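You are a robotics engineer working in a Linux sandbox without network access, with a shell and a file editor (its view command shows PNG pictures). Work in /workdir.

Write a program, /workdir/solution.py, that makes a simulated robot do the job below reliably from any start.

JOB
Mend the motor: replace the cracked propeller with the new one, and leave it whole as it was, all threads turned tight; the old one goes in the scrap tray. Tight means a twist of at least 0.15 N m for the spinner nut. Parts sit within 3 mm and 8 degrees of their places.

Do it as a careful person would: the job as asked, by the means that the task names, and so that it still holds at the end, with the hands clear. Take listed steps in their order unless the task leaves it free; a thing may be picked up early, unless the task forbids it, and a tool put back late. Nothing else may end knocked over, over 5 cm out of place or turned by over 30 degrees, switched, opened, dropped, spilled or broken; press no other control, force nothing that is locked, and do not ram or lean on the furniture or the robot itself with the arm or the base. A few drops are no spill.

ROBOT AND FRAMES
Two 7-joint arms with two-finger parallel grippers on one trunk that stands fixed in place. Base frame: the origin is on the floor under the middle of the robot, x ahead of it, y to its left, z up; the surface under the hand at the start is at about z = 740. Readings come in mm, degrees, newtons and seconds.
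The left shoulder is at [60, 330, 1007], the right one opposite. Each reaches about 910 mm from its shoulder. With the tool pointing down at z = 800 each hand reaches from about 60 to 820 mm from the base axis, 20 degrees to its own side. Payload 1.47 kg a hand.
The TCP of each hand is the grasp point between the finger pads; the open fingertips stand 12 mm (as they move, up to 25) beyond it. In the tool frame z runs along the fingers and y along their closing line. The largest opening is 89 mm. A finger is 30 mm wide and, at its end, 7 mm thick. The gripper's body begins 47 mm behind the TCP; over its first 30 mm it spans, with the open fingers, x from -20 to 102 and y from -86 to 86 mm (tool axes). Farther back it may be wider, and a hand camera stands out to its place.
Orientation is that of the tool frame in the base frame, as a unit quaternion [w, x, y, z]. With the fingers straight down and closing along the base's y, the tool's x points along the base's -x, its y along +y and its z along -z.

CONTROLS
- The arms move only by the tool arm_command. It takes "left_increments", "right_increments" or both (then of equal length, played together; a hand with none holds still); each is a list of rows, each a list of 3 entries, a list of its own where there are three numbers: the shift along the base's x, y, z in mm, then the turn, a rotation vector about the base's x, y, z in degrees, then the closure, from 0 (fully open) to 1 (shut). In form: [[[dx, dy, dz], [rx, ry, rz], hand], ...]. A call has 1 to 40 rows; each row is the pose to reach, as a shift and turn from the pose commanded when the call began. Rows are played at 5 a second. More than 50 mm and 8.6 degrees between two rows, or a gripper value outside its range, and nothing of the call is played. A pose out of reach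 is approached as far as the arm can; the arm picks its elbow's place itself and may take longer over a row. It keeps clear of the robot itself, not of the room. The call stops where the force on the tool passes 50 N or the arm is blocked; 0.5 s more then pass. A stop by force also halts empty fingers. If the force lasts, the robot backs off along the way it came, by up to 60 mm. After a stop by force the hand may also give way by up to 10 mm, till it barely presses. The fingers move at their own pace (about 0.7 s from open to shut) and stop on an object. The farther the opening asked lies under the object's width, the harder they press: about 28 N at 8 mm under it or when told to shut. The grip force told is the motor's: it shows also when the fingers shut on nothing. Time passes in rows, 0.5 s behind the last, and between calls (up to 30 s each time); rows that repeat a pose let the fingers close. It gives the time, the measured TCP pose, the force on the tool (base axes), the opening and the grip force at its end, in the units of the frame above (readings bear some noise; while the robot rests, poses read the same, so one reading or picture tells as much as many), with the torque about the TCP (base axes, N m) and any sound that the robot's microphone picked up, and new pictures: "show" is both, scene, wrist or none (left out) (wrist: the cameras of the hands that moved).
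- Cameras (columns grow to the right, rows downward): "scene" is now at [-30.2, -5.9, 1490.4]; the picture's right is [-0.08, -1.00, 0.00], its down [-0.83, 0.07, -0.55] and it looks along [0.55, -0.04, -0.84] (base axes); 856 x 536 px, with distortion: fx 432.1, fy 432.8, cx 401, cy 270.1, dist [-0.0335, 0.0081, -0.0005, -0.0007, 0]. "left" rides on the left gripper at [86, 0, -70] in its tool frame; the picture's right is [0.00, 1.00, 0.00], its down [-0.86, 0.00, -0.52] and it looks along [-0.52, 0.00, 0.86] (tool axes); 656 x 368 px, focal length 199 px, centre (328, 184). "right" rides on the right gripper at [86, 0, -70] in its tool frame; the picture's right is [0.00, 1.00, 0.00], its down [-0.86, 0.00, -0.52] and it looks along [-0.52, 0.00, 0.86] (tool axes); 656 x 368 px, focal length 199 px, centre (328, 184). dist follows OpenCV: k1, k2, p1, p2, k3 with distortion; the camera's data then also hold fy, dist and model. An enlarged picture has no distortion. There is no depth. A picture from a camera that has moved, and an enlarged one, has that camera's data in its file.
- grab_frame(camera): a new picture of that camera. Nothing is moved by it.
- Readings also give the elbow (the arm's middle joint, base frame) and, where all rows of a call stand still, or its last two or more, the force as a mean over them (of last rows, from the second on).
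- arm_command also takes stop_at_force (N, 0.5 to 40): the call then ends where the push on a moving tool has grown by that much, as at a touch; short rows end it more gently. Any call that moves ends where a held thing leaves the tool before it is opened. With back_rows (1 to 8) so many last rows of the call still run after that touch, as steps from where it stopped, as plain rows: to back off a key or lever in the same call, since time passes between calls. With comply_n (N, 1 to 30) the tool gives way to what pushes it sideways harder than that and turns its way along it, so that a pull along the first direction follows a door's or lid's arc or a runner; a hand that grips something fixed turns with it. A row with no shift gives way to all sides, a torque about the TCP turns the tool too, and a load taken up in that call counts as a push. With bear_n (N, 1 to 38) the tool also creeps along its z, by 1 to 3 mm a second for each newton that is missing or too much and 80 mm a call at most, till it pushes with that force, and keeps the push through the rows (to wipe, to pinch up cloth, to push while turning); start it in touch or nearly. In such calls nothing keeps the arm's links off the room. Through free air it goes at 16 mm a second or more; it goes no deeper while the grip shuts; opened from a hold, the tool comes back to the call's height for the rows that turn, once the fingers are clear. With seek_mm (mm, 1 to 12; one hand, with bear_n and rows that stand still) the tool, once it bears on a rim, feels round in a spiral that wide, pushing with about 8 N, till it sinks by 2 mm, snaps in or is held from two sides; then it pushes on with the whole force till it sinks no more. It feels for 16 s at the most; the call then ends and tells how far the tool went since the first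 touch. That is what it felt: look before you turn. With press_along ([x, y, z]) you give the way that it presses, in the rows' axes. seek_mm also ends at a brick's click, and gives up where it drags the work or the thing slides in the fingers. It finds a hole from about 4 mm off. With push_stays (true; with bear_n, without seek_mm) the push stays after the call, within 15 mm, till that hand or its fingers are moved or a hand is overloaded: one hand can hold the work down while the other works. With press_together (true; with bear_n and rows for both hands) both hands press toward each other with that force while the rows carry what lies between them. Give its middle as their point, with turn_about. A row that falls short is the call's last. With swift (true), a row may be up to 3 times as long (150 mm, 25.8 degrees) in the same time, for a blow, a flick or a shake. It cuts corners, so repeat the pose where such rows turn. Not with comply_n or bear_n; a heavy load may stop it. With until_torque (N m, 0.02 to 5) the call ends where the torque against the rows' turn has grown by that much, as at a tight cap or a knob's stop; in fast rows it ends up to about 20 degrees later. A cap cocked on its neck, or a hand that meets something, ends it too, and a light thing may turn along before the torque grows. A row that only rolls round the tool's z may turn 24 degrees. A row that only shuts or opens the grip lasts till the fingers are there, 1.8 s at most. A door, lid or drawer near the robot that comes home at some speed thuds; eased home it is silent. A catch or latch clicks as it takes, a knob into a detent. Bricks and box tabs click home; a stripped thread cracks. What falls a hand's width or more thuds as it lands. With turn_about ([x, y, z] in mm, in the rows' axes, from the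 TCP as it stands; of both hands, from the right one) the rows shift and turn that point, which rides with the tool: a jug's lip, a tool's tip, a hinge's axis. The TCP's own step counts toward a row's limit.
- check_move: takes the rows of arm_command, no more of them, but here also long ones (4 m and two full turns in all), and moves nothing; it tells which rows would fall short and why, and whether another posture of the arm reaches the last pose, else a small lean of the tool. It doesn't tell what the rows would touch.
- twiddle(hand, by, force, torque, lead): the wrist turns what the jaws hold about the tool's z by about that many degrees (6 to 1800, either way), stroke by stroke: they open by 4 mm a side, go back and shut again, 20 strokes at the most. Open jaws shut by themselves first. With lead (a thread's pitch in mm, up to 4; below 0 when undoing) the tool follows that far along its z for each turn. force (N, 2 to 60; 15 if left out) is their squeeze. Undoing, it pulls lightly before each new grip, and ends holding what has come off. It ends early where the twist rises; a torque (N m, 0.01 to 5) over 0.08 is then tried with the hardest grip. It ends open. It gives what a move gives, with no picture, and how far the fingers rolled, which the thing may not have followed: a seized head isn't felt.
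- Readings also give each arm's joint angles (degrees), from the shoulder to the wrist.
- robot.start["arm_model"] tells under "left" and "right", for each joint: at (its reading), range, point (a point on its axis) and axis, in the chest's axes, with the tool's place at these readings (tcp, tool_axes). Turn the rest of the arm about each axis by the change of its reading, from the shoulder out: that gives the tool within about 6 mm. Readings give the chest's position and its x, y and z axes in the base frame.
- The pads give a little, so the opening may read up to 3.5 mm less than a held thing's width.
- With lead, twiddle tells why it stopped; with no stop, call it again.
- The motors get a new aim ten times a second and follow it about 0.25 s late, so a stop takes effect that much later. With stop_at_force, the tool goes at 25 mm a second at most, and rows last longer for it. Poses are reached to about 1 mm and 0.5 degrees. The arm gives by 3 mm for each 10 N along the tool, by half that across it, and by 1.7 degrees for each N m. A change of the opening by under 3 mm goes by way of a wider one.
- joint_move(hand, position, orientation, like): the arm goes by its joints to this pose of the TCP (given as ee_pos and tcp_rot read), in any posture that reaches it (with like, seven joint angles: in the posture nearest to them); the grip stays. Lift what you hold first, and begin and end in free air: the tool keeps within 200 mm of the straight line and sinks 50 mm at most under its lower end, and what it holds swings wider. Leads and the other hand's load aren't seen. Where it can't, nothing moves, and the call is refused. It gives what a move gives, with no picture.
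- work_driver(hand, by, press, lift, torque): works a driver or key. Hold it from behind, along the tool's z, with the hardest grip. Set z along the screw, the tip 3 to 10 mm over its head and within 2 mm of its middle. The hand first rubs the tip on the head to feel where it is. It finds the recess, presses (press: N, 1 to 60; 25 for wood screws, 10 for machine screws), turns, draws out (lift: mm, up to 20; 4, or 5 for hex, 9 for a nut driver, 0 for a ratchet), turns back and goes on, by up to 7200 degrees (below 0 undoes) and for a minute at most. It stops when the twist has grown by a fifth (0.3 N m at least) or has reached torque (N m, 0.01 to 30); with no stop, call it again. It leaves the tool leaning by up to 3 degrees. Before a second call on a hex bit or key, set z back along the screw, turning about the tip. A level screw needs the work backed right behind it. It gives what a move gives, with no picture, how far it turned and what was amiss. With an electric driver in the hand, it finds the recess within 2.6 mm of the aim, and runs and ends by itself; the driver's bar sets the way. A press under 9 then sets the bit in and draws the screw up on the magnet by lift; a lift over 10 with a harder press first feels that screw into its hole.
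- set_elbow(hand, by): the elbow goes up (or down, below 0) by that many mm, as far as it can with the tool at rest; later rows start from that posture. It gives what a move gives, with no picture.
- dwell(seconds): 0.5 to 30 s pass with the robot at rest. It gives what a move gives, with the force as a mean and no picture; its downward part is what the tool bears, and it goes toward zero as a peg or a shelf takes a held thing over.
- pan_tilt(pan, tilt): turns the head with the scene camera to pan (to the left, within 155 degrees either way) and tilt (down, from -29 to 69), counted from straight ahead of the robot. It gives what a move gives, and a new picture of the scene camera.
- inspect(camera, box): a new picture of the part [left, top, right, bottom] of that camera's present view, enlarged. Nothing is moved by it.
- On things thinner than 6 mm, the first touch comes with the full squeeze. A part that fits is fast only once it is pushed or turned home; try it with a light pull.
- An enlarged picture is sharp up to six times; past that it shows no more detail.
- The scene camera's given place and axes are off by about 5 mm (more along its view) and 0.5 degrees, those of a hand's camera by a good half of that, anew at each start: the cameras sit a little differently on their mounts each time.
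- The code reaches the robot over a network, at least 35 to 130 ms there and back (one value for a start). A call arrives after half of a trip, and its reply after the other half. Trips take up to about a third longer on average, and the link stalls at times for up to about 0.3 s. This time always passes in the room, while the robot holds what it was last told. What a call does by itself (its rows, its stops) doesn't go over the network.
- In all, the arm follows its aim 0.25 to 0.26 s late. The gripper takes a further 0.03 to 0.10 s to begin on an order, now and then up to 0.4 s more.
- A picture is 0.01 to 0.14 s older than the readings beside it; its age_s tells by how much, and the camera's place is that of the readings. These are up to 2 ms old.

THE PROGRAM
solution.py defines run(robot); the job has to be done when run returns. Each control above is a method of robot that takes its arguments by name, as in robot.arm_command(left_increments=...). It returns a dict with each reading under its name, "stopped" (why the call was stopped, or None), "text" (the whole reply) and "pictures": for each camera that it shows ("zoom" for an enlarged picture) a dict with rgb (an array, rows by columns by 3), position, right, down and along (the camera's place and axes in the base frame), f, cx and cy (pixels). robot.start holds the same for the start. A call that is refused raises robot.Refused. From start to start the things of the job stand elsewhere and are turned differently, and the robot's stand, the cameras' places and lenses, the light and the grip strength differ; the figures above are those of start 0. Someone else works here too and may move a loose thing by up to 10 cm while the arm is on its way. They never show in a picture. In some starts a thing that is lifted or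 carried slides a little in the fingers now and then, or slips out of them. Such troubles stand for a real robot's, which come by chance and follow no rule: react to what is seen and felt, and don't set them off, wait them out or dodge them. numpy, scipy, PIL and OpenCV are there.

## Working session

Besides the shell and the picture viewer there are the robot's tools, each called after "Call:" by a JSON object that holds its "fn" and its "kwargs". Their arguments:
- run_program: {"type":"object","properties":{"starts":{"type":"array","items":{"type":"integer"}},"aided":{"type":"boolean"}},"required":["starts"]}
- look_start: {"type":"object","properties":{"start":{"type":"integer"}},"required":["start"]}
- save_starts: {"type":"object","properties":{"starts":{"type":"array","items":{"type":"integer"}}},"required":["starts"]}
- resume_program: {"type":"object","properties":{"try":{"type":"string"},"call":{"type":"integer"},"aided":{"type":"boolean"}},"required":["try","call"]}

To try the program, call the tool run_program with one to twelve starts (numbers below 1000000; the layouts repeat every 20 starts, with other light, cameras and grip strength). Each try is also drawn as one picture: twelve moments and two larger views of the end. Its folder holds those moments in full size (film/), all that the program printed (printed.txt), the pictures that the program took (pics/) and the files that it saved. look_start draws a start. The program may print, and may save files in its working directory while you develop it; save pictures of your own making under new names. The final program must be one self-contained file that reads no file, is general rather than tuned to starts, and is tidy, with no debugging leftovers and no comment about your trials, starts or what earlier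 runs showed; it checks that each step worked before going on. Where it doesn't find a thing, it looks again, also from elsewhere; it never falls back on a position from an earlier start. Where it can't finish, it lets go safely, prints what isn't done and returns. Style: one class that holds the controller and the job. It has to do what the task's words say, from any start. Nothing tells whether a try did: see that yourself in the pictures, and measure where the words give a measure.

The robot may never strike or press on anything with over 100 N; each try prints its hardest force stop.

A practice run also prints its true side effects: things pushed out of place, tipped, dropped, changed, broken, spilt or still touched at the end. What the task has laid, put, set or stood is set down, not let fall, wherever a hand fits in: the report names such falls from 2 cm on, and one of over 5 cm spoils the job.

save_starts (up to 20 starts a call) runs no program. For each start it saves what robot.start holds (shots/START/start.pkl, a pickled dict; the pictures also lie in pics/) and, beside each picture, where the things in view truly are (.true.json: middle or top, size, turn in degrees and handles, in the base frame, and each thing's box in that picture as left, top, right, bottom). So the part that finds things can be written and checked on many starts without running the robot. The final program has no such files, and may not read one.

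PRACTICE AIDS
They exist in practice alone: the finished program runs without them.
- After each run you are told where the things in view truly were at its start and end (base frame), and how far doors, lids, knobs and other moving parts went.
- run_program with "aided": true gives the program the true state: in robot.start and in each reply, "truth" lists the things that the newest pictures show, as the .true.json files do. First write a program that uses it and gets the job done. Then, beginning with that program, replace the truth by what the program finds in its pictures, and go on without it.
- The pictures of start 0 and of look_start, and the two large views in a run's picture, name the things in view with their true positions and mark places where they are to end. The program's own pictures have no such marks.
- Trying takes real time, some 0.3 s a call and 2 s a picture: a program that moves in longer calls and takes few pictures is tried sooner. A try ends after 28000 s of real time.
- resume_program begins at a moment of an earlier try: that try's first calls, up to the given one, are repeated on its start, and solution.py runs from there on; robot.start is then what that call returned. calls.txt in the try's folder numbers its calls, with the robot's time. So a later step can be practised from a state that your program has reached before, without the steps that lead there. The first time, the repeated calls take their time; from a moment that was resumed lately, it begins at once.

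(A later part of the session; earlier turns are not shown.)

```bash
cd /workdir && wc -l core.py && sed -n 1,420p core.py
```

```text
1003 core.py
"""Replace the cracked propeller of the motor with the new one.

One hand works at a time, the other waits at the side.  It unscrews the spinner
nut and stands it on the table, lays the cracked propeller in the scrap tray,
puts the new one on the shaft and screws the nut back on, tight.  Each step first
looks or feels how things stand, so it can be taken again after a setback.

Lengths are in mm and angles in degrees, in the base frame.  Heights named by
constants count from the table top.  The pose of a flat thing is [x, y, z, yaw];
that of the nut is [x, y, z, heading of its tip, tilt].
"""
import cv2
import numpy as np
from scipy import ndimage
from scipy.optimize import least_squares
from scipy.spatial import cKDTree
from scipy.spatial.transform import Rotation

UP = np.array([0.0, 0.0, 1.0])
DOWN = np.diag([-1.0, 1.0, -1.0])       # tool axes at yaw 0, fingers straight down
SHOULDER_X, SHOULDER_Y = 60.0, 330.0
EASY_REACH = 625.0                      # level distance from the shoulder
TABLE_MIDDLE = (460.0, 0.0)             # of the part that is searched
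FULL_OPENING = 89.3
FINGER_REACH = 24.6                     # shut fingertips beyond the TCP

# The stand: a blue plate with four screws, its x along the plate's length.
PLATE_TOP = 8.2
SCREWS = np.array([[x, y, 0.0] for x in (-51, 51) for y in (-26, 26)])
SHAFT_OFFSET = 10.0                     # from the plate's middle, along its length
BELL_TOP, BELL_RADIUS = 45.0, 13.0
HUB_SEAT = 60.0                         # middle of a propeller that is home
SHAFT_TOP = 76.0

# The nut: a knurled band under a dome.  Its heights are those of its base.
NUT_WIDTH, NUT_HEIGHT, NUT_BAND = 26.0, 31.0, 11.5
NUT_PROFILE = np.array([[0, 12.8], [11.5, 12.8], [12, 12.3], [16, 11.7], [20, 10.3], [24, 8.0],
                        [27.5, 5.2], [30, 2.4]])        # height, radius
NUT_SEAT, THREAD_START = 66.0, 72.0
NUT_GRIP = 27.5                         # TCP above the nut's base
LYING_TILT, LYING_HEIGHT = 104.0, 12.2  # its axis and its middle when it lies on its side
PITCH = 1.0
TIGHT, JUST_TIGHT = 0.22, 0.17          # N m, with a margin over the 0.15 asked for

# The propellers and the tray.
HUB_WIDTH, HUB_HALF_HEIGHT = 20.0, 6.0
HUB_GRIP = 21.0                         # TCP above the hub's middle
BLADE = np.array([[10, 4.7], [20, 6.6], [30, 8.8], [42, 10.4], [55, 9.7], [68, 8.0],
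                  [82, 5.0], [88, 2.5]])        # radius, half width
TRAY_FLOOR, TRAY_RIM = 4.0, 25.0

# Per thing: its colour, its outline in one quadrant, and the least match that counts.
PROPELLER = np.vstack([[[0, 10], [6, 8]], BLADE])
SHAPES = {
    "stand": ("blue", np.array([[0, 35], [60, 35]]), 0.2),
    "tray": ("red", np.array([[0, 50], [115, 50]]), 0.3),
    "new propeller": ("orange", PROPELLER, 0.5),
    "cracked propeller": ("grey", PROPELLER, 0.45),
}

# Heights of the TCP.
TABLE_GRIP = 27.3                       # for the nut or a hub on the table
CARRY, LOOK, TRAVEL, PARK = 116.0, 145.0, 225.0, 370.0

# Views of the stand: wrist yaw, pitch, range, and how far off the picture's middle it lies.
STAND_VIEWS = [(90, 0, 255, 0), (90, 25, 240, 0), (35, 0, 260, 20),
               (90, -15, 290, 0), (180, 0, 260, 28), (270, 0, 255, 0)]


class PropellerJob:
    """Controller and job.  A step that goes wrong raises RuntimeError and is tried again."""

    def __init__(self, robot):
        self.robot = robot
        self.state = dict(robot.start)
        self.table = 740.0
        self.last_view = {}             # of each camera
        self.white = {}                 # the table's colour in each camera
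        self.mount = np.zeros(6)        # correction of the hand camera, in the tool frame
        self.shift = {name: np.zeros(3) for name in ("scene", "left", "right")}
        self.seen = {}                  # where each thing was last seen, put or lost
        self.held = None
        self.background = None          # the table before anything was touched
        self.clutter = None             # points that are not free table
        self.axis = self.blade_yaw = None       # of the motor, and of a propeller that is home
        self.calibrated = None          # the hand that has located the motor
        self.use("right")

    # ------------------------------------------------------------------ geometry

    @staticmethod
    def turn(yaw):
        return Rotation.from_euler("z", yaw, degrees=True).as_matrix()

    @staticmethod
    def rays(angles):
        """Level unit vectors at these angles."""
        angles = np.radians(angles)
        return np.stack([np.cos(angles), np.sin(angles), np.zeros_like(angles)], -1)

    @staticmethod
    def blade_angle(angle):
        """The same line's angle between -90 and 90."""
        return (angle + 90) % 180 - 90

    @staticmethod
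    def grid(centre, half, step):
        """A level square of points, indexed by x and then y."""
        ticks = np.arange(-int(half / step), int(half / step) + 1) * step
        x, y = np.meshgrid(ticks, ticks, indexing="ij")
        return np.stack([x, y, np.zeros_like(x)], -1) + centre[:3]

    @staticmethod
    def reach(place, side):
        """Level distance from the shoulder on one side."""
        return np.hypot(place[..., 0] - SHOULDER_X, place[..., 1] - side * SHOULDER_Y)

    def tool_axes(self, yaw, pitch):
        """A pitch above zero leans the hand away from its camera's side."""
        return self.turn(yaw) @ Rotation.from_euler("y", pitch, degrees=True).as_matrix() @ DOWN

    def nut_axis(self, heading, tilt):
        return np.sin(np.radians(tilt)) * self.rays(heading) + np.cos(np.radians(tilt)) * UP

    def at(self, place, height):
        """The point at this height over the table, above a place."""
        return np.array([place[0], place[1], self.table + height])

    # ------------------------------------------------------------------ the arm

    def use(self, hand):
        self.hand = hand
        self.side = 1 if hand == "left" else -1
        self.closure = max(0.0, 1 - self.opening / FULL_OPENING)
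        self.aim = (self.tcp, self.axes)

    def choose_hand(self, *places):
        """Change hands if the motor or one of these places is too far, and have the motor located."""
        own, other = (self.reach(np.array([place[:2] for place in (self.axis, *places)]), side).max()
                      for side in (self.side, -self.side))
        if own > max(EASY_REACH, other) + 25:
            self.park()
            self.use("left" if self.hand == "right" else "right")
        if self.calibrated != self.hand:
            self.locate_motor()

    @property
    def tcp(self):
        return np.array(self.state[self.hand + "_ee_pos"], float)

    @property
    def axes(self):
        w, x, y, z = self.state[self.hand + "_tcp_rot"]
        return Rotation.from_quat([x, y, z, w]).as_matrix()

    @property
    def opening(self):
        return self.state[self.hand + "_opening"]

    @property
    def yaw(self):
        return self.attitude(self.axes)[0]

    def call(self, control, **arguments):
        reply = getattr(self.robot, control)(**arguments)
        self.state.update(reply)
        return reply

    def bearing(self, place):
        """How far inward of the shoulder a place lies."""
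        inward = SHOULDER_Y - self.side * place[1]
        return np.degrees(np.arctan2(inward, place[0] - SHOULDER_X))

    def wrist_angle(self, place, yaw):
        """About where the last joint stands when the tool points down there."""
        return self.side * yaw + self.bearing(place) - 180

    def attitude(self, axes):
        """The yaw, unwrapped by the last joint's reading, and the tilt of tool axes."""
        level = axes @ DOWN
        yaw = np.degrees(np.arctan2(level[1, 0] - level[0, 1], level[0, 0] + level[1, 1]))
        excess = self.state[self.hand + "_joint angles"][6] - self.wrist_angle(self.tcp, yaw)
        yaw += self.side * 360 * round(excess / 360)
        return yaw, Rotation.from_matrix(self.turn(-yaw) @ level).as_rotvec(degrees=True)

    def yaw_along(self, place, line, near=0):
        """The tool yaw along a line that the wrist reaches and that is nearest to another.

        At yaw 0 the camera is on the robot's side, away from the leaflets.
        """
        options = [yaw for yaw in line % 180 + 180 * np.arange(-2, 2) if abs(self.wrist_angle(place, yaw)) < 150]
        return min(options, key=lambda yaw: self.side * yaw / 400 - np.cos(np.radians(yaw - near)))

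    def move(self, goal=None, yaw=None, pitch=0, opening=None, step=35, hold=2, **options):
        """Move in a straight line; True if a force that was felt for ended the move."""
        begin, begin_axes = self.aim
        begin_yaw, begin_tilt = self.attitude(begin_axes)
        goal = begin if goal is None else np.asarray(goal, float)
        swing = 0 if yaw is None else yaw - begin_yaw
        lean = np.zeros(3) if yaw is None else np.array([0, pitch, 0]) - begin_tilt
        if opening is not None:
            self.closure = 1 - opening / FULL_OPENING
        count = int(np.ceil(max(1, np.linalg.norm(goal - begin) / step,
                                np.hypot(swing, np.linalg.norm(lean)) / 8)))
        poses = [(begin + (goal - begin) * part,
                  self.turn(begin_yaw + swing * part)
                  @ Rotation.from_rotvec(begin_tilt + lean * part, degrees=True).as_matrix() @ DOWN)
                 for part in np.minimum(np.arange(1, count + hold + 1) / count, 1)]
        batch = 40 if abs(swing) < 150 else 20
        for first in range(0, len(poses), batch):
            origin, origin_axes = self.aim
            rows = [[(place - origin).tolist(),
                     Rotation.from_matrix(axes @ origin_axes.T).as_rotvec(degrees=True).tolist(),
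                     float(self.closure)] for place, axes in poses[first:first + batch]]
            reply = self.call("arm_command", **{self.hand + "_increments": rows}, **options)
            self.aim = poses[first + len(rows) - 1]
            short = "out of reach" in reply["text"]
            if reply["stopped"] or short or "bear_n" in options:
                self.aim = (self.tcp, self.axes)
                self.check_held()
                if short or not options:
                    raise RuntimeError("the arm stopped short: %s" % (reply["stopped"] or "out of reach"))
                return True
        if hold:
            # The next rows count from the pose commanded, which the joints' friction
            # leaves somewhere between the pose asked for and the pose reached.
            place, axes = self.aim
            lag = Rotation.from_matrix(self.axes @ axes.T).as_rotvec()
            self.aim = (place + 0.6 * (self.tcp - place), Rotation.from_rotvec(0.4 * lag).as_matrix() @ axes)
        self.check_held()
        return False

    def settle(self, goal, yaw, pitch=0):
        """Go to a pose nearby and correct until the hand is there."""
        self.move(goal, yaw, pitch, step=12)
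        for _ in range(4):
            if np.linalg.norm(self.tcp - goal) < 0.7:
                break
            self.move(goal, yaw, pitch, hold=1)

    def lower(self, height, force=4, step=1.5):
        """Go straight down, feeling; True if something was touched."""
        return self.move(self.at(self.aim[0], height), step=step, hold=0, stop_at_force=force)

    def rise(self, height, step=35):
        if self.tcp[2] < self.table + height - 2:
            self.move(self.at(self.aim[0], height), step=step, hold=0)

    def travel(self, place, height, yaw, opening):
        """Take the empty hand to a height above a place; far moves and turns go over everything."""
        if np.linalg.norm(self.tcp[:2] - place[:2]) > 40 or abs(yaw - self.yaw) > 30:
            self.rise(TRAVEL)
            self.move(self.at(place, max(height, TRAVEL)), yaw, opening=opening, hold=0)
        self.rise(min(height, LOOK))
        self.move(self.at(place, height), yaw, opening=opening, hold=3)

    def carry(self, place, yaw, pitch=0):
        """Lift what is held over the shaft's height and take it to a place."""
        self.rise(CARRY, step=8)
        self.move(self.at(place, CARRY), yaw, pitch, step=18)

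    def park(self):
        """Raise the hand and take it aside, in the posture that the yaw ranges are reckoned for."""
        self.rise(PARK)
        place, yaw = self.at([330, self.side * 580], PARK), self.side * 130
        x, y, z, w = Rotation.from_matrix(self.tool_axes(yaw, 0)).as_quat()
        self.call("joint_move", hand=self.hand, position=place.tolist(), orientation=[w, x, y, z],
                  like=[self.bearing(place), -10, 0, 110, 0, 85, self.wrist_angle(place, yaw)])
        self.aim = (self.tcp, self.axes)

    def grips(self, thing):
        width = NUT_WIDTH if thing == "nut" else HUB_WIDTH
        return width - 2.5 < self.opening < width + 1.5 and self.state[self.hand + "_gripper_force"] > 5

    def check_held(self):
        if self.held and self.opening < HUB_WIDTH - 8:
            thing, self.held = self.held, None
            self.seen[thing] = np.append(self.tcp, self.yaw)
            raise RuntimeError("the %s slipped out of the fingers" % thing)

    def grasp(self, thing, goal, yaw, pitch=0):
        """Feel down round a thing with the fingers as they stand and shut them; True if it is held."""
        self.move(np.append(goal[:2], self.aim[0][2]), yaw, pitch, step=12, hold=1)
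        if self.lower(goal[2] - self.table + 3, force=5, step=4):
            if self.tcp[2] > goal[2] + 10:
                self.rise(LOOK)
                return False
            goal = np.append(goal[:2], self.tcp[2] + 3)         # it lies on something, or beside it
        self.settle(goal, yaw, pitch)
        before = self.opening
        self.move(opening=0, hold=4)
        if self.grips(thing):
            self.held = thing
            return True
        self.move(opening=before, hold=4)
        return False

    def release(self):
        self.seen[self.held], self.held = np.append(self.tcp, self.yaw), None
        self.move(opening=self.opening + 14, hold=4)
        self.rise(LOOK)

    def twiddle(self, by, force, torque):
        """Turn the nut along its thread; gives why the turning ended early, if it did."""
        reply = self.call("twiddle", hand=self.hand, by=by, force=force, torque=torque,
                          lead=PITCH * float(np.sign(by)))
        self.aim = (self.tcp, self.axes)
        self.closure = 1.0 if self.grips("nut") else 1 - (NUT_WIDTH + 12) / FULL_OPENING
        return reply["stopped"] or ""

    def feel_nut(self):
        """The height of the nut's base if it is on the shaft, else None; shut fingers touch its tip."""
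        self.travel(self.axis, LOOK, self.yaw_along(self.axis, self.blade_yaw), opening=0)
        self.settle(self.at(self.axis, LOOK - 6), self.yaw)
        touched = self.lower(NUT_SEAT + NUT_HEIGHT + FINGER_REACH - 8, force=3, step=1)
        height = self.tcp[2] - FINGER_REACH - NUT_HEIGHT - self.table
        self.rise(LOOK)
        return height if touched else None

    # ------------------------------------------------------------------ pictures

    @staticmethod
    def project(view, points):
        """Pixels at which points appear."""
        ray = points - view["position"]
        depth = np.maximum(ray @ view["along"], 1e-3)
        x, y = ray @ view["right"] / depth, ray @ view["down"] / depth
        if view.get("dist") is not None:
            k1, k2, p1, p2, k3 = view["dist"]
            r2 = np.minimum(x * x + y * y, 3)
            radial = 1 + r2 * (k1 + r2 * (k2 + r2 * k3))
            x, y = (x * radial + 2 * p1 * x * y + p2 * (r2 + 2 * x * x),
                    y * radial + 2 * p2 * x * y + p1 * (r2 + 2 * y * y))
        return np.stack([view["cx"] + view["f"] * x, view["cy"] + view.get("fy", view["f"]) * y], -1)

    def sample(self, view, points, image=None):
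        """The picture's values at a two-dimensional array of points; black outside the picture."""
        pixels = np.clip(self.project(view, points) - 0.5, -9, 9999).astype(np.float32)
        return cv2.remap(view["image"] if image is None else image,
                         pixels[..., 0], pixels[..., 1], cv2.INTER_LINEAR)

    @staticmethod
    def remount(view, mount):
        """A hand camera's view, with the camera shifted and turned in the tool frame."""
        tilt = Rotation.from_rotvec(view["axes"] @ mount[3:], degrees=True).as_matrix()
        return dict(view, position=view["position"] + view["axes"] @ mount[:3],
                    **{name: tilt @ view[name] for name in ("right", "down", "along")})

    def develop(self, camera, picture):
        """Correct a picture's camera, and scale its colours so that the table is 1, 1, 1."""
        view = dict(picture, position=picture["position"] - self.shift[camera],
                    camera=camera, tcp=self.tcp, axes=self.axes)
        if camera != "scene":
            view = self.remount(view, self.mount)
        image = picture["rgb"].astype(np.float32)
        middle = self.at(TABLE_MIDDLE if camera == "scene" else self.tcp, 0)
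        pixels = self.sample(view, self.grid(middle, 300, 4), cv2.blur(image, (3, 3))).reshape(-1, 3)
        pixels = pixels[pixels.min(1) > 60]
        tints = np.log(pixels / pixels[:, 1:2])
        if camera not in self.white:
            if len(pixels) < 200:
                raise RuntimeError("the %s camera does not see the table" % camera)
            counts, reds, blues = np.histogram2d(tints[:, 0], tints[:, 2], bins=200, range=[[-0.5, 0.5]] * 2)
            red, blue = np.unravel_index(ndimage.gaussian_filter(counts, 2).argmax(), counts.shape)
            self.white[camera] = 128 * np.exp([reds[red:red + 2].mean(), 0, blues[blue:blue + 2].mean()])
        white = self.white[camera]
        bare = np.abs(tints - np.log(white / white[1])).max(1) < 0.04
        if bare.sum() > 30:
            white *= np.percentile(pixels[bare, 1], 60) / white[1]
        view["image"] = np.float32(image / white)
        return view

    def look(self, camera=None):
        camera = camera or self.hand
        view = self.develop(camera, self.call("grab_frame", camera=camera)["pictures"][camera])
        self.last_view[camera] = view
        return view

    def look_closely(self, points, margin, camera=None):
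        """An enlarged picture that holds these points and a margin round them."""
        camera = camera or self.hand
        view = self.last_view.get(camera) or self.look(camera)
        if camera != "scene":
            turned = self.axes @ view["axes"].T
            view = dict(view, position=self.tcp + turned @ (view["position"] - view["tcp"]),
                        **{name: turned @ view[name] for name in ("right", "down", "along")})
        rim = np.atleast_2d(points)[:, None] + margin * self.rays(np.arange(0, 360, 45))
        pixels = self.project(view, rim).reshape(-1, 2)
        size = np.array(view["rgb"].shape[1::-1])
        box = np.append(np.clip(pixels.min(0), 0, size - 40), np.clip(pixels.max(0), 40, size))
        reply = self.call("inspect", camera=camera, box=[int(edge) for edge in box])
        return self.develop(camera, reply["pictures"]["zoom"])

    @staticmethod
    def colours(image):
        """Masks of the colours that the things of the job and their surroundings have."""
        r, g, b = np.moveaxis(image, -1, 0)
        high, low = image.max(-1), image.min(-1)
        warm, hue = r - b > 0.4 * r + 0.04, (g - b) / np.maximum(r - b, 0.01)
        neutral = high - low < 0.16 * high + 0.02
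        paper = (r > 1.075 * b) & (r < 1.3 * b) & (g > 0.75)
        return {"orange": warm & (hue > 0.18) & (hue < 0.5), "red": warm & (hue <= 0.18),
                "blue": b > 1.35 * r + 0.03, "grey": neutral & (g > 0.33) & (g < 0.66),
                "paper": paper, "table": neutral & ~paper & (g > 0.66) & (g < 1.35),
                "hidden": high < 0.3}

    # ------------------------------------------------------------------ finding things

    def match(self, view, thing, centre, reach, yaws=range(0, 180, 4), newcomer=False):
        """The pose of a flat thing within reach of a centre, at the centre's z, or None.

        For a newcomer, what had its colour from the first does not count.
        """
        colour, outline, least = SHAPES[thing]
        step, size = max(1.5, reach / 150), np.linalg.norm(outline[-1]) + 12
        points = self.grid(centre, reach + size, step)
        masks = self.colours(self.sample(view, points))
        inner = (masks[colour] + 0.4 * masks["hidden"]).astype(np.float32)
        if newcomer:
            before = self.colours(self.sample(self.background, points))
```

```bash
cd /workdir && sed -n 420,900p core.py
```

```text
            before = self.colours(self.sample(self.background, points))
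            inner *= 1 - 0.5 * ndimage.binary_dilation(before[colour] | before["hidden"], iterations=2)
        outer = inner + ndimage.binary_opening(masks["paper"], iterations=round(5 / step))
        near = np.linalg.norm(points - centre[:3], axis=-1) <= reach
        best = (least, None)
        for yaw in yaws:
            x, y, _ = np.abs(np.moveaxis(self.grid(np.zeros(3), size, step) @ self.turn(yaw), -1, 0))
            beyond = np.maximum(x - outline[-1, 0], y - np.interp(x, *outline.T))
            inside, band = np.float32(beyond <= 0), np.float32((beyond > 1) & (beyond < 9))
            score = near * (cv2.filter2D(inner, -1, inside / inside.sum())
                            - cv2.filter2D(outer, -1, band / band.sum()))
            index = np.unravel_index(score.argmax(), score.shape)
            if score[index] > best[0]:
                best = (score[index], np.append(points[index], yaw))
        return best[1]

    def fit_blades(self, view, pose):
        """The exact pose of the new propeller from the edges of its blades, or None."""
        radii = np.arange(24, 86, 2.0)
        slope = np.gradient(np.interp(radii, *BLADE.T), radii)
        edge = np.vstack([np.c_[radii, np.interp(radii, *BLADE.T)], np.c_[np.full(6, 88), np.linspace(0, 1.5, 6)]])
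        normal = np.vstack([np.c_[-slope, np.ones_like(slope)], np.tile([1, 0], (6, 1))])
        normal /= np.linalg.norm(normal, axis=1, keepdims=True)
        mirrors = [[x, y] for x in (1, -1) for y in (1, -1)]
        edge, normal = (np.pad(np.vstack([part * m for m in mirrors]), ((0, 0), (0, 1))) for part in (edge, normal))
        orange = cv2.GaussianBlur(view["image"][..., 1] - view["image"][..., 2], (0, 0), 0.7)
        eye = view["position"]
        for span in (7.0, 4.0, 2.5):
            ticks = np.arange(-span, span + 0.1, 0.25)
            lines = (edge[:, None] + ticks[:, None] * normal[:, None]) @ self.turn(pose[3]).T + pose[:3]
            profiles = ndimage.gaussian_filter1d(self.sample(view, lines, orange), 2, axis=1, mode="nearest")
            fall = np.maximum(-np.gradient(profiles, axis=1), 0)
            clear = fall.sum(1) > 0.08
            if clear.mean() < 0.5:
                return None
            weights = fall[clear] ** 3
            found = np.einsum("ij,ijk->ik", weights / weights.sum(1, keepdims=True), lines[clear])

            def misfit(trial):
                level = eye + (found - eye) * (trial[2] - eye[2]) / (found[0, 2] - eye[2])
                local = (level - trial[:3]) @ self.turn(trial[3])
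                return ((local - edge[clear]) * normal[clear]).sum(1) - trial[4]

            fit = least_squares(misfit, np.append(pose, 0), loss="soft_l1", f_scale=0.3)
            pose = fit.x[:4]
        return pose if np.median(np.abs(fit.fun)) < 0.6 and abs(fit.x[4]) < 1.2 else None

    def grey_detail(self, view, points):
        """How much fine shading in plain grey a picture shows on a grid of 2 mm."""
        blur = ndimage.gaussian_filter
        image = self.sample(view, points)
        high, low = image.max(-1), image.min(-1)
        plain = np.float32((high > 0.38) & (high - low < 0.25 * high))
        light = np.log(image.mean(-1) + 0.05)
        ground = blur(light * plain, 5) / (blur(plain, 5) + 1e-3)
        detail = np.minimum(np.abs(blur(light, 0.7) - ground), 0.2) * ndimage.minimum_filter(plain, 3)
        return blur(detail, 4) - 0.15 * blur(1 - plain, 3)

    def find_nut(self, view, centre, reach):
        """The pose of the nut within reach of a centre, or None.

        It is as grey as the table, so each spot of new shading is looked at closely.
        """
        points = self.grid(self.at(centre, 8), reach, 2)
        known = ndimage.maximum_filter(self.grey_detail(self.background, points), 9)
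        news = self.grey_detail(view, points) - np.maximum(known, 0)
        peaks = (news == ndimage.maximum_filter(news, 15)) & (news > 0.01)
        merit = news[peaks] - 0.05 * np.linalg.norm(points[peaks] - self.at(centre, 8), axis=1) / reach
        for spot in points[peaks][np.argsort(-merit)[:8]]:
            pose = self.fit_nut(spot, view["camera"])
            if pose is not None:
                return pose
        return None

    @staticmethod
    def nut_edges(along, toward):
        """Points about the nut's middle at which edges show from one side, and the edges' directions."""
        side = np.cross(along, toward)
        side /= np.linalg.norm(side)
        front = np.cross(side, along)
        half = np.radians(np.arange(-85, 86, 10))
        # Height, angle from the front, and direction: along the axis, outward, round.
        edges = [(z, angle, 1, 0, 0) for z in (2.5, 5.75, 9) for angle in np.radians(np.arange(-70, 71, 10))]
        edges += [(z, angle, 0, 0, 1) for z in (0, NUT_BAND) for angle in half]
        if along @ toward < 0:
            edges += [(0, angle + np.pi, 0, 0, 1) for angle in half]
        for z in np.arange(1, 30, 1.5):
            slope = np.diff(np.interp([z - 1, z + 1], *NUT_PROFILE.T))[0] / 2 * (z > NUT_BAND + 1)
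            cosine = slope * (along @ toward) / (front @ toward)
            if abs(cosine) < 1:
                edges += [(z, way * np.arccos(cosine), 1, slope, 0) for way in (1, -1)]
        z, angle, axial, radial, circular = np.array(edges).T[..., None]
        outward = np.cos(angle) * front + np.sin(angle) * side
        return ((z - NUT_HEIGHT / 2) * along + np.interp(z, *NUT_PROFILE.T) * outward,
                axial * along + radial * outward + circular * np.cross(along, outward))

    def fit_nut(self, spot, camera=None):
        """The exact pose of the nut, standing or lying near a spot, from its knurl and outline, or None."""
        view = self.look_closely(self.at(spot, 12), 45, camera)
        scale = view["f"] / ((self.at(spot, 12) - view["position"]) @ view["along"])
        light = np.log(view["image"].mean(-1) + 0.05)
        fine = ndimage.gaussian_filter(light, 0.25 * scale) - ndimage.gaussian_filter(light, 0.6 * scale)
        dy, dx = np.gradient(fine * scale)
        grain = np.dstack([dy * dy - dx * dx, -2 * dx * dy]) / (dx * dx + dy * dy + 0.02 ** 2)[..., None]

        def best_pose(near, reach, step, headings, tilt):
            field = cv2.GaussianBlur(np.float32(grain), (0, 0), (0.15 + 0.55 * step) * scale)
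            middle = self.at(near, LYING_HEIGHT if tilt else NUT_HEIGHT / 2)
            places = self.grid(middle, reach, step).reshape(-1, 3)
            toward = (view["position"] - middle) / np.linalg.norm(view["position"] - middle)
            trials = []
            for heading in headings:
                points, directions = self.nut_edges(self.nut_axis(heading, tilt), toward)
                run = self.project(view, middle + points + directions) - self.project(view, middle + points)
                expected = self.rays(2 * np.degrees(np.arctan2(run[:, 1], run[:, 0])))[:, :2]
                scores = (self.sample(view, places[:, None] + points, field) * expected).sum(-1).mean(-1)
                trials.append((scores.max(), np.append(places[scores.argmax()], [heading, tilt])))
            return max(trials, key=lambda trial: trial[0])

        _, upright = best_pose(spot, 20, 1, [0], 0)
        _, fallen = best_pose(spot, 20, 1, range(0, 360, 12), LYING_TILT)
        standing = best_pose(upright, 1.5, 0.25, [0], 0)
        lying = best_pose(fallen, 1.5, 0.25, fallen[3] + np.arange(-9, 10, 3), LYING_TILT)
        score, pose = lying if lying[0] > standing[0] + 0.05 else standing
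        return pose if score > 0.25 else None

    def find_screws(self, view, plate):
        """Pairs of a screw's number and its pixel, for the screws of the plate that show whole."""
        step = 0.3
        points = self.grid(plate, 80, step)
        image = cv2.GaussianBlur(self.sample(view, points), (0, 0), 1)
        blue = self.colours(image)["blue"]
        radius = np.linalg.norm(self.grid(np.zeros(3), 7.5, step), axis=-1)
        ring, core = np.float32((radius > 5.7) & (radius <= 7.5)), np.float32(radius <= 3)
        labels, count = ndimage.label(
            (cv2.filter2D(np.float32(blue), -1, ring / ring.sum()) > 0.9)
            & (cv2.filter2D(np.float32(~blue & (image[..., 0] > 0.55)), -1, core / core.sum()) > 0.75))
        expected = SCREWS @ self.turn(plate[3]).T + plate[:3]
        found = []
        for label in range(1, count + 1):
            head = points[labels == label].mean(0)
            window = np.linalg.norm(points - head, axis=-1) < 10
            spots, red = points[window], image[window, 0]
            for _ in range(2):
                away = np.linalg.norm(spots - head, axis=-1)
                dark, bright = np.median(red[(away > 6) & (away < 7.5)]), np.median(red[away < 4])
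                weights = np.clip(2.5 * (red - dark) / (bright - dark) - 0.5, 0, 1) * (away < 6)
                head = weights @ spots / weights.sum()
            misses = np.linalg.norm(expected - head, axis=1)
            if misses.min() < 20:
                found.append((misses.argmin(), self.project(view, head)))
        return found

    def find(self, view, thing, centre, reach):
        """The pose of a thing on the table within reach of a centre, or None."""
        if thing == "nut":
            return self.find_nut(view, centre, reach)
        height = {"stand": PLATE_TOP, "tray": TRAY_RIM}.get(thing, HUB_HALF_HEIGHT)
        return self.match(view, thing, self.at(centre, height), reach, newcomer=thing == "cracked propeller")

    def search_table(self, things):
        """Look for things all over the table, turning the head if need be."""
        missing = list(things)
        for pan in (None, 0, 25, -25):
            if pan is not None:
                self.call("pan_tilt", pan=pan, tilt=55)
            view = self.look("scene")
            for thing in list(missing):
                pose = self.find(view, thing, TABLE_MIDDLE, 420)
                if pose is not None:
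                    self.seen[thing] = pose
                    missing.remove(thing)
            if not missing:
                return
        raise RuntimeError("not found: " + ", ".join(missing))

    def sight(self, thing, opening):
        """Bring the hand over a thing on the table, wherever it lies by now; gives its pose and the grip's yaw."""
        for _ in range(5):
            guess = self.seen[thing]
            self.choose_hand(guess)
            yaw = self.yaw_for_round_thing(guess) if thing == "nut" else self.yaw_for_long_thing(guess)
            self.travel(guess, LOOK, yaw, opening)
            pose = self.find(self.look(), thing, guess, 130)
            if pose is None:
                self.travel(guess, TRAVEL, yaw, FULL_OPENING)
                pose = self.find(self.look(), thing, guess, 170)
            elif np.linalg.norm(pose[:2] - guess[:2]) < 25:
                swing = 0 if thing == "nut" else self.blade_angle(pose[3] - yaw)
                if abs(swing) < 10:
                    self.seen[thing] = pose
                    return pose, yaw + swing
            if pose is None:
                self.park()
                self.search_table([thing])
            else:
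                self.seen[thing] = pose
        raise RuntimeError("the %s is not found" % thing)

    # ------------------------------------------------------------------ room on the table

    def map_clutter(self):
        """Note every point round the motor that is not free table."""
        middle = self.at(self.axis, 0)
        points = self.grid(middle, 400, 2)
        bare = self.colours(self.sample(self.background, points))["table"]
        labels, _ = ndimage.label(ndimage.binary_opening(ndimage.median_filter(bare, 3), iterations=2))
        around = labels[np.linalg.norm(points - middle, axis=-1) < 160]
        self.clutter = points[labels != np.bincount(around[around > 0], minlength=1).argmax()][::3, :2]

    def clearance(self, points):
        """How far points lie from the clutter and from the propellers' blades."""
        blades = [np.append(self.axis, self.blade_yaw), self.seen["new propeller"]]
        taken = [pose[:2] + np.outer(np.arange(-88, 89, 8), self.rays(pose[3])[:2])
                 for pose in blades[:1 if self.held == "new propeller" else 2]]
        return cKDTree(np.vstack([self.clutter, *taken])).query(points[..., :2])[0]

    def clears_motor(self, place, yaw):
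        """How far the gripper's body keeps from the shaft, up to 20 mm, in a grip at the table."""
        x, y, _ = (self.axis - place[:3]) @ self.tool_axes(yaw, 0)
        return min(max(x - 110, -25 - x, abs(y) - 75), 20)

    def yaw_for_long_thing(self, pose):
        """The yaw for a grip across something on the table, from the end that leaves the hand room."""
        yaws = [self.yaw_along(pose, pose[3], near) for near in (0, 180)]
        return max(yaws, key=lambda yaw: min(self.clears_motor(pose, yaw), 0))

    def yaw_for_round_thing(self, pose):
        """The yaw for a grip on the standing nut that leaves the fingers and the hand room."""
        fingers = np.array([[x, y, 0] for x in (-15, 0, 15) for y in (-45, -28, 28, 45)])
        yaws = [self.yaw_along(pose, line, near) for line in range(0, 180, 15) for near in (0, 180)]
        return max(yaws, key=lambda yaw: min(self.clearance(fingers @ self.turn(yaw).T + pose[:3]).min(), 20)
                   + self.clears_motor(pose, yaw) / 2 - abs(self.side * yaw - 90) / 50)

    def free_spot(self, length):
        """A place near the motor with room round a line of this length, lying as the blades do."""
        spots = self.grid(self.axis, 260, 10).reshape(-1, 3)
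        line = np.outer(np.linspace(-0.5, 0.5, 9) * length, self.rays(self.blade_yaw))
        room = self.clearance(spots[:, None] + line).min(1)
        merit = (np.minimum(room, 65) - 0.08 * np.linalg.norm(spots - self.axis, axis=1)
                 - 0.3 * np.maximum(spots[:, 0] - self.axis[0], 0)
                 - np.maximum(np.abs(self.reach(spots, self.side) - 460) - 160, 0))
        return spots[merit.argmax()]

    # ------------------------------------------------------------------ handling

    def set_aside(self, length=None, pitch=0):
        """Set what is held down on a free spot of the table."""
        nut = self.held == "nut"
        for _ in range(4):
            spot = self.free_spot(length or (0 if nut else 160))
            self.carry(spot, self.yaw_along(spot, self.blade_yaw, 0 if pitch else self.yaw), pitch)
            self.move(self.at(spot, TABLE_GRIP + 20), step=15, hold=1)
            self.lower(TABLE_GRIP - 12, force=3 if nut else 7)
            if self.tcp[2] < self.table + TABLE_GRIP + 7:
                self.release()
                return
            self.clutter = np.vstack([self.clutter, spot[:2]])
        raise RuntimeError("there is no free spot for the %s" % self.held)

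    def stand_nut_up(self, pose):
        """Take the lying nut slantwise from its tip's side, swing the hand over and let go of it upright.

        Where there is no room for that, it is first laid on a free spot.
        """
        band = pose[:3] - (NUT_HEIGHT - NUT_BAND) / 2 * self.nut_axis(*pose[3:])
        yaw = self.yaw_along(pose, pose[3], pose[3] + 180)
        room = self.clearance(band + np.outer(np.arange(0, 101, 20), self.rays(pose[3]))).min()
        if np.cos(np.radians(yaw - pose[3])) < 0 and room > 30:
            goal = band + self.tool_axes(yaw, -20) @ [7, 0, -18]
            self.travel(goal, LOOK, yaw, NUT_WIDTH + 16)
            if self.grasp("nut", goal, yaw, pitch=-20):
                self.set_aside(length=200, pitch=70)
        else:
            yaw = self.yaw_for_long_thing(pose)
            self.travel(band, LOOK, yaw, NUT_WIDTH + 12)
            if self.grasp("nut", self.at(band, TABLE_GRIP + 2), yaw):
                self.set_aside(length=200)

    def pick_from_table(self, thing):
        """Pick a thing up from where it lies, with a last look from close by."""
        nut = thing == "nut"
        for _ in range(6):
            pose, yaw = self.sight(thing, NUT_WIDTH + 18 if nut else HUB_WIDTH + 11)
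            if nut and pose[4]:
                self.stand_nut_up(pose)
                continue
            self.move(self.at(pose, LOOK - 15), yaw, hold=0)
            self.lower(TABLE_GRIP + 50, force=5, step=5)
            self.move(hold=2)
            pose = self.fit_nut(pose) if nut else self.find(self.look(), thing, pose, 15)
            if pose is None or nut and pose[4]:
                continue
            self.seen[thing] = pose
            if self.grasp(thing, self.at(pose, TABLE_GRIP), yaw if nut else yaw + self.blade_angle(pose[3] - yaw)):
                return
        raise RuntimeError("the %s could not be picked up" % thing)

    def surround_nut(self, height, yaw):
        """Bring the open fingers round the nut on the shaft."""
        self.travel(self.axis, LOOK, yaw, NUT_WIDTH + 16)
        if self.lower(height + NUT_GRIP + 3, force=5, step=4):
            raise RuntimeError("something is in the fingers' way at the nut")
        self.settle(self.at(self.axis, height + NUT_GRIP), yaw)

    def unscrew_nut(self, height):
        """Turn the nut off its thread; ends holding it."""
        yaw = 30 if self.hand == "left" else -200
        self.seen["nut"] = np.append(self.axis, 0)
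        self.surround_nut(height, yaw)
        for _ in range(5):
            stop = self.twiddle(-900, force=25, torque=0.5)
            if self.grips("nut"):
                self.held = "nut"
                return
            if "nothing" in stop:
                break
            self.settle(self.at(self.axis, min(self.tcp[2] - self.table, THREAD_START + NUT_GRIP)), yaw)
        raise RuntimeError("the nut did not come off in the fingers")

    def start_nut(self, yaw):
        """Fetch the nut and feel it on to the shaft's end; the fingers stay shut on it."""
        start = THREAD_START + self.tcp[2] - self.table
        self.carry(self.axis, yaw)
        for _ in range(3):
            self.settle(self.at(self.axis, start + 9), yaw)
            self.lower(start - 6, step=1)
            self.move(bear_n=8, seek_mm=4)
            if self.tcp[2] < self.table + start + 3:
                self.seen["nut"], self.held = np.append(self.axis, 0), None
                return
            self.rise(start + 9, step=5)
        raise RuntimeError("the nut does not go on the shaft")

    def tighten_nut(self, yaw):
        """Turn the nut home; True once the wrist has felt it come tight."""
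        for torque in (TIGHT, TIGHT, TIGHT, JUST_TIGHT):
            if "torque asked" in self.twiddle(1080, force=20, torque=torque):
                return True
            self.settle(self.at(self.axis, max(self.tcp[2] - self.table, NUT_SEAT + NUT_GRIP)), yaw)
        return False

    def thread_new_propeller(self):
        """Take the new propeller from the table and slide it down the shaft."""
        thing = "new propeller"
        self.pick_from_table(thing)
        yaw = self.yaw_along(self.axis, self.blade_yaw, self.yaw)
        home = HUB_SEAT + HUB_GRIP
        hover = SHAFT_TOP + HUB_HALF_HEIGHT + HUB_GRIP + 6
        self.carry(self.axis, yaw)
        self.move(self.at(self.axis, hover), yaw)
        for _ in range(3):
            for _ in range(4):
                hub = self.tcp - HUB_GRIP * UP
                view = self.look_closely(hub + np.outer([-88, 88], self.rays(self.yaw)), 25)
                pose = self.match(view, thing, hub, 12, self.yaw + np.arange(-16, 17, 2))
                pose = None if pose is None else self.fit_blades(view, pose)
                if pose is None or abs(hub[2] - pose[2]) > 7:
                    raise RuntimeError("the new propeller sits askew in the fingers")
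                miss, twist = self.axis[:2] - pose[:2], self.blade_angle(self.blade_yaw - pose[3])
                if np.linalg.norm(miss) < 0.6 and abs(twist) < 1.5:
                    break
                self.move(self.at(self.aim[0][:2] + miss, hover), self.yaw + twist)
            self.lower(home - 8)
            if self.tcp[2] > self.table + home + 1.2:
                self.move(bear_n=9, seek_mm=4)
            if self.tcp[2] < self.table + home + 8:
                self.release()
                return
            self.move(self.at(self.aim[0], hover), step=8)
        raise RuntimeError("the new propeller does not go on the shaft")

    def look_at_shaft(self, thing):
        """A view from above the shaft, and the pose of this propeller if it is on it."""
        self.travel(self.axis, LOOK, self.yaw_along(self.axis, self.blade_yaw), HUB_WIDTH + 14)
        view = self.look()
        return view, self.match(view, thing, self.at(self.axis, HUB_SEAT), 8)

    def new_propeller_error(self):
        """How far the new propeller stands above its seat and is turned, or None if it is not on the shaft."""
        view, pose = self.look_at_shaft("new propeller")
        pose = None if pose is None else self.fit_blades(view, pose)
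        if pose is None or np.linalg.norm(pose[:2] - self.axis[:2]) > 3:
            return None
        return pose[2] - self.table - HUB_SEAT, self.blade_angle(pose[3] - self.blade_yaw)

    # ------------------------------------------------------------------ the steps

    def survey(self):
        """Clear the view, find the things and take the hand that reaches them best."""
        for hand in ("left", "right"):
            self.use(hand)
            self.park()
        self.search_table(["stand", "tray", "new propeller"])
        self.background = self.last_view["scene"]
        places = np.array(list(self.seen.values()))
        self.use("left" if self.reach(places, 1).max() < self.reach(places, -1).max() else "right")

    def view_stand(self):
        """The stand's rough pose, and enlarged views of it from several sides."""
        self.travel(self.seen["stand"], TRAVEL, self.side * 90, FULL_OPENING)
        first = self.look()
        plate = self.find(first, "stand", self.seen["stand"], 60)
        if plate is None:
            self.park()
            self.search_table(["stand"])
            raise RuntimeError("the hand's camera did not see the stand")
        lens, ahead = first["axes"].T @ (first["position"] - first["tcp"]), first["axes"].T @ first["along"]
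        shoulder = np.array([SHOULDER_X, self.side * SHOULDER_Y])
        views = []
        for yaw, pitch, distance, aside in STAND_VIEWS:
            sight = Rotation.from_euler("y", aside, degrees=True).apply(ahead)
            place = plate[:3] - self.tool_axes(self.side * yaw, pitch) @ (distance * sight + lens)
            place[:2] = shoulder + (place[:2] - shoulder) * min(1, EASY_REACH / self.reach(place, self.side))
            place[2] = max(place[2], self.table + 135)
            self.move(place, self.side * yaw, pitch, hold=3)
            views.append(self.look_closely(SCREWS @ self.turn(plate[3]).T + plate[:3], 30))
        self.move(self.at(plate, TRAVEL), self.yaw, hold=0)
        return plate, views

    def locate_motor(self):
        """Find the shaft, and with it the hand camera's true place, from the plate's screws."""
        self.mount, self.shift[self.hand], self.calibrated = np.zeros(6), np.zeros(3), None
        plate, views = self.view_stand()
        sightings = [(view, *screw) for view in views for screw in self.find_screws(view, plate)]
        if len(sightings) < 12:
            raise RuntimeError("too few of the stand's screws are seen")

        def misfit(trial):
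            screws = SCREWS @ self.turn(trial[9]).T + trial[6:9]
            return np.concatenate([(self.project(self.remount(view, trial[:6]), screws[number]) - pixel)
                                   * 2500 / view["f"] for view, number, pixel in sightings]
                                  + [trial[:3] / 4, trial[3:6] / 0.4])

        fit = least_squares(misfit, np.append(np.zeros(6), plate), loss="soft_l1")
        if np.median(np.abs(fit.fun)) > 3:
            raise RuntimeError("the views of the stand do not agree")
        self.mount, plate = fit.x[:6], fit.x[6:]
        ends = [plate[:3] + way * SHAFT_OFFSET * self.rays(plate[3]) for way in (1, -1)]
        bell = BELL_RADIUS * self.rays(np.arange(0, 360, 5)[None]) + (BELL_TOP - PLATE_TOP) * UP
        shaft = max(ends, key=lambda end: sum(
            self.colours(self.sample(self.remount(view, self.mount), end + bell))["red"].sum() for view in views))
        # The camera rides on the tool, so what its given places do not turn with the tool is an error of theirs.
        rows = [np.c_[view["axes"], np.eye(3)] for view in views] + [np.c_[np.zeros((3, 3)), np.eye(3) / 4]]
        gaps = [view["position"] - view["tcp"] for view in views] + [np.zeros(3)]
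        self.shift[self.hand] = np.linalg.lstsq(np.vstack(rows), np.concatenate(gaps), rcond=None)[0][3:]
        self.axis, self.blade_yaw = shaft - self.shift[self.hand], plate[3]
        if self.clutter is None:
            self.table = self.axis[2] - PLATE_TOP
            error = (self.seen["stand"][:3] - plate[:3]) * [1, 1, 0]
            self.shift["scene"] += error
            self.background["position"] -= error
            for pose in self.seen.values():
                pose[:3] -= error
            self.map_clutter()
        self.calibrated = self.hand

    def remove_nut(self):
        self.choose_hand()
        height = self.feel_nut()
        if "nut" not in self.seen:
            if height is None or abs(height - NUT_SEAT) > 2.5:
                self.calibrated = self.clutter = None
                raise RuntimeError("the nut is not felt where it is seen")
            self.table, height = self.table + height - NUT_SEAT, NUT_SEAT
        if height is None:
            self.pick_from_table("nut")
        else:
            self.unscrew_nut(height)
        self.set_aside()

    def scrap_old_propeller(self):
        thing = "cracked propeller"
        self.choose_hand(self.seen["tray"])
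        _, pose = self.look_at_shaft(thing)
        if pose is not None:
            yaw = self.yaw_along(self.axis, pose[3], self.yaw)
            if not self.grasp(thing, self.at(self.axis, HUB_SEAT + HUB_GRIP), yaw):
                raise RuntimeError("the cracked propeller is not gripped")
        elif thing in self.seen:
            self.pick_from_table(thing)
```

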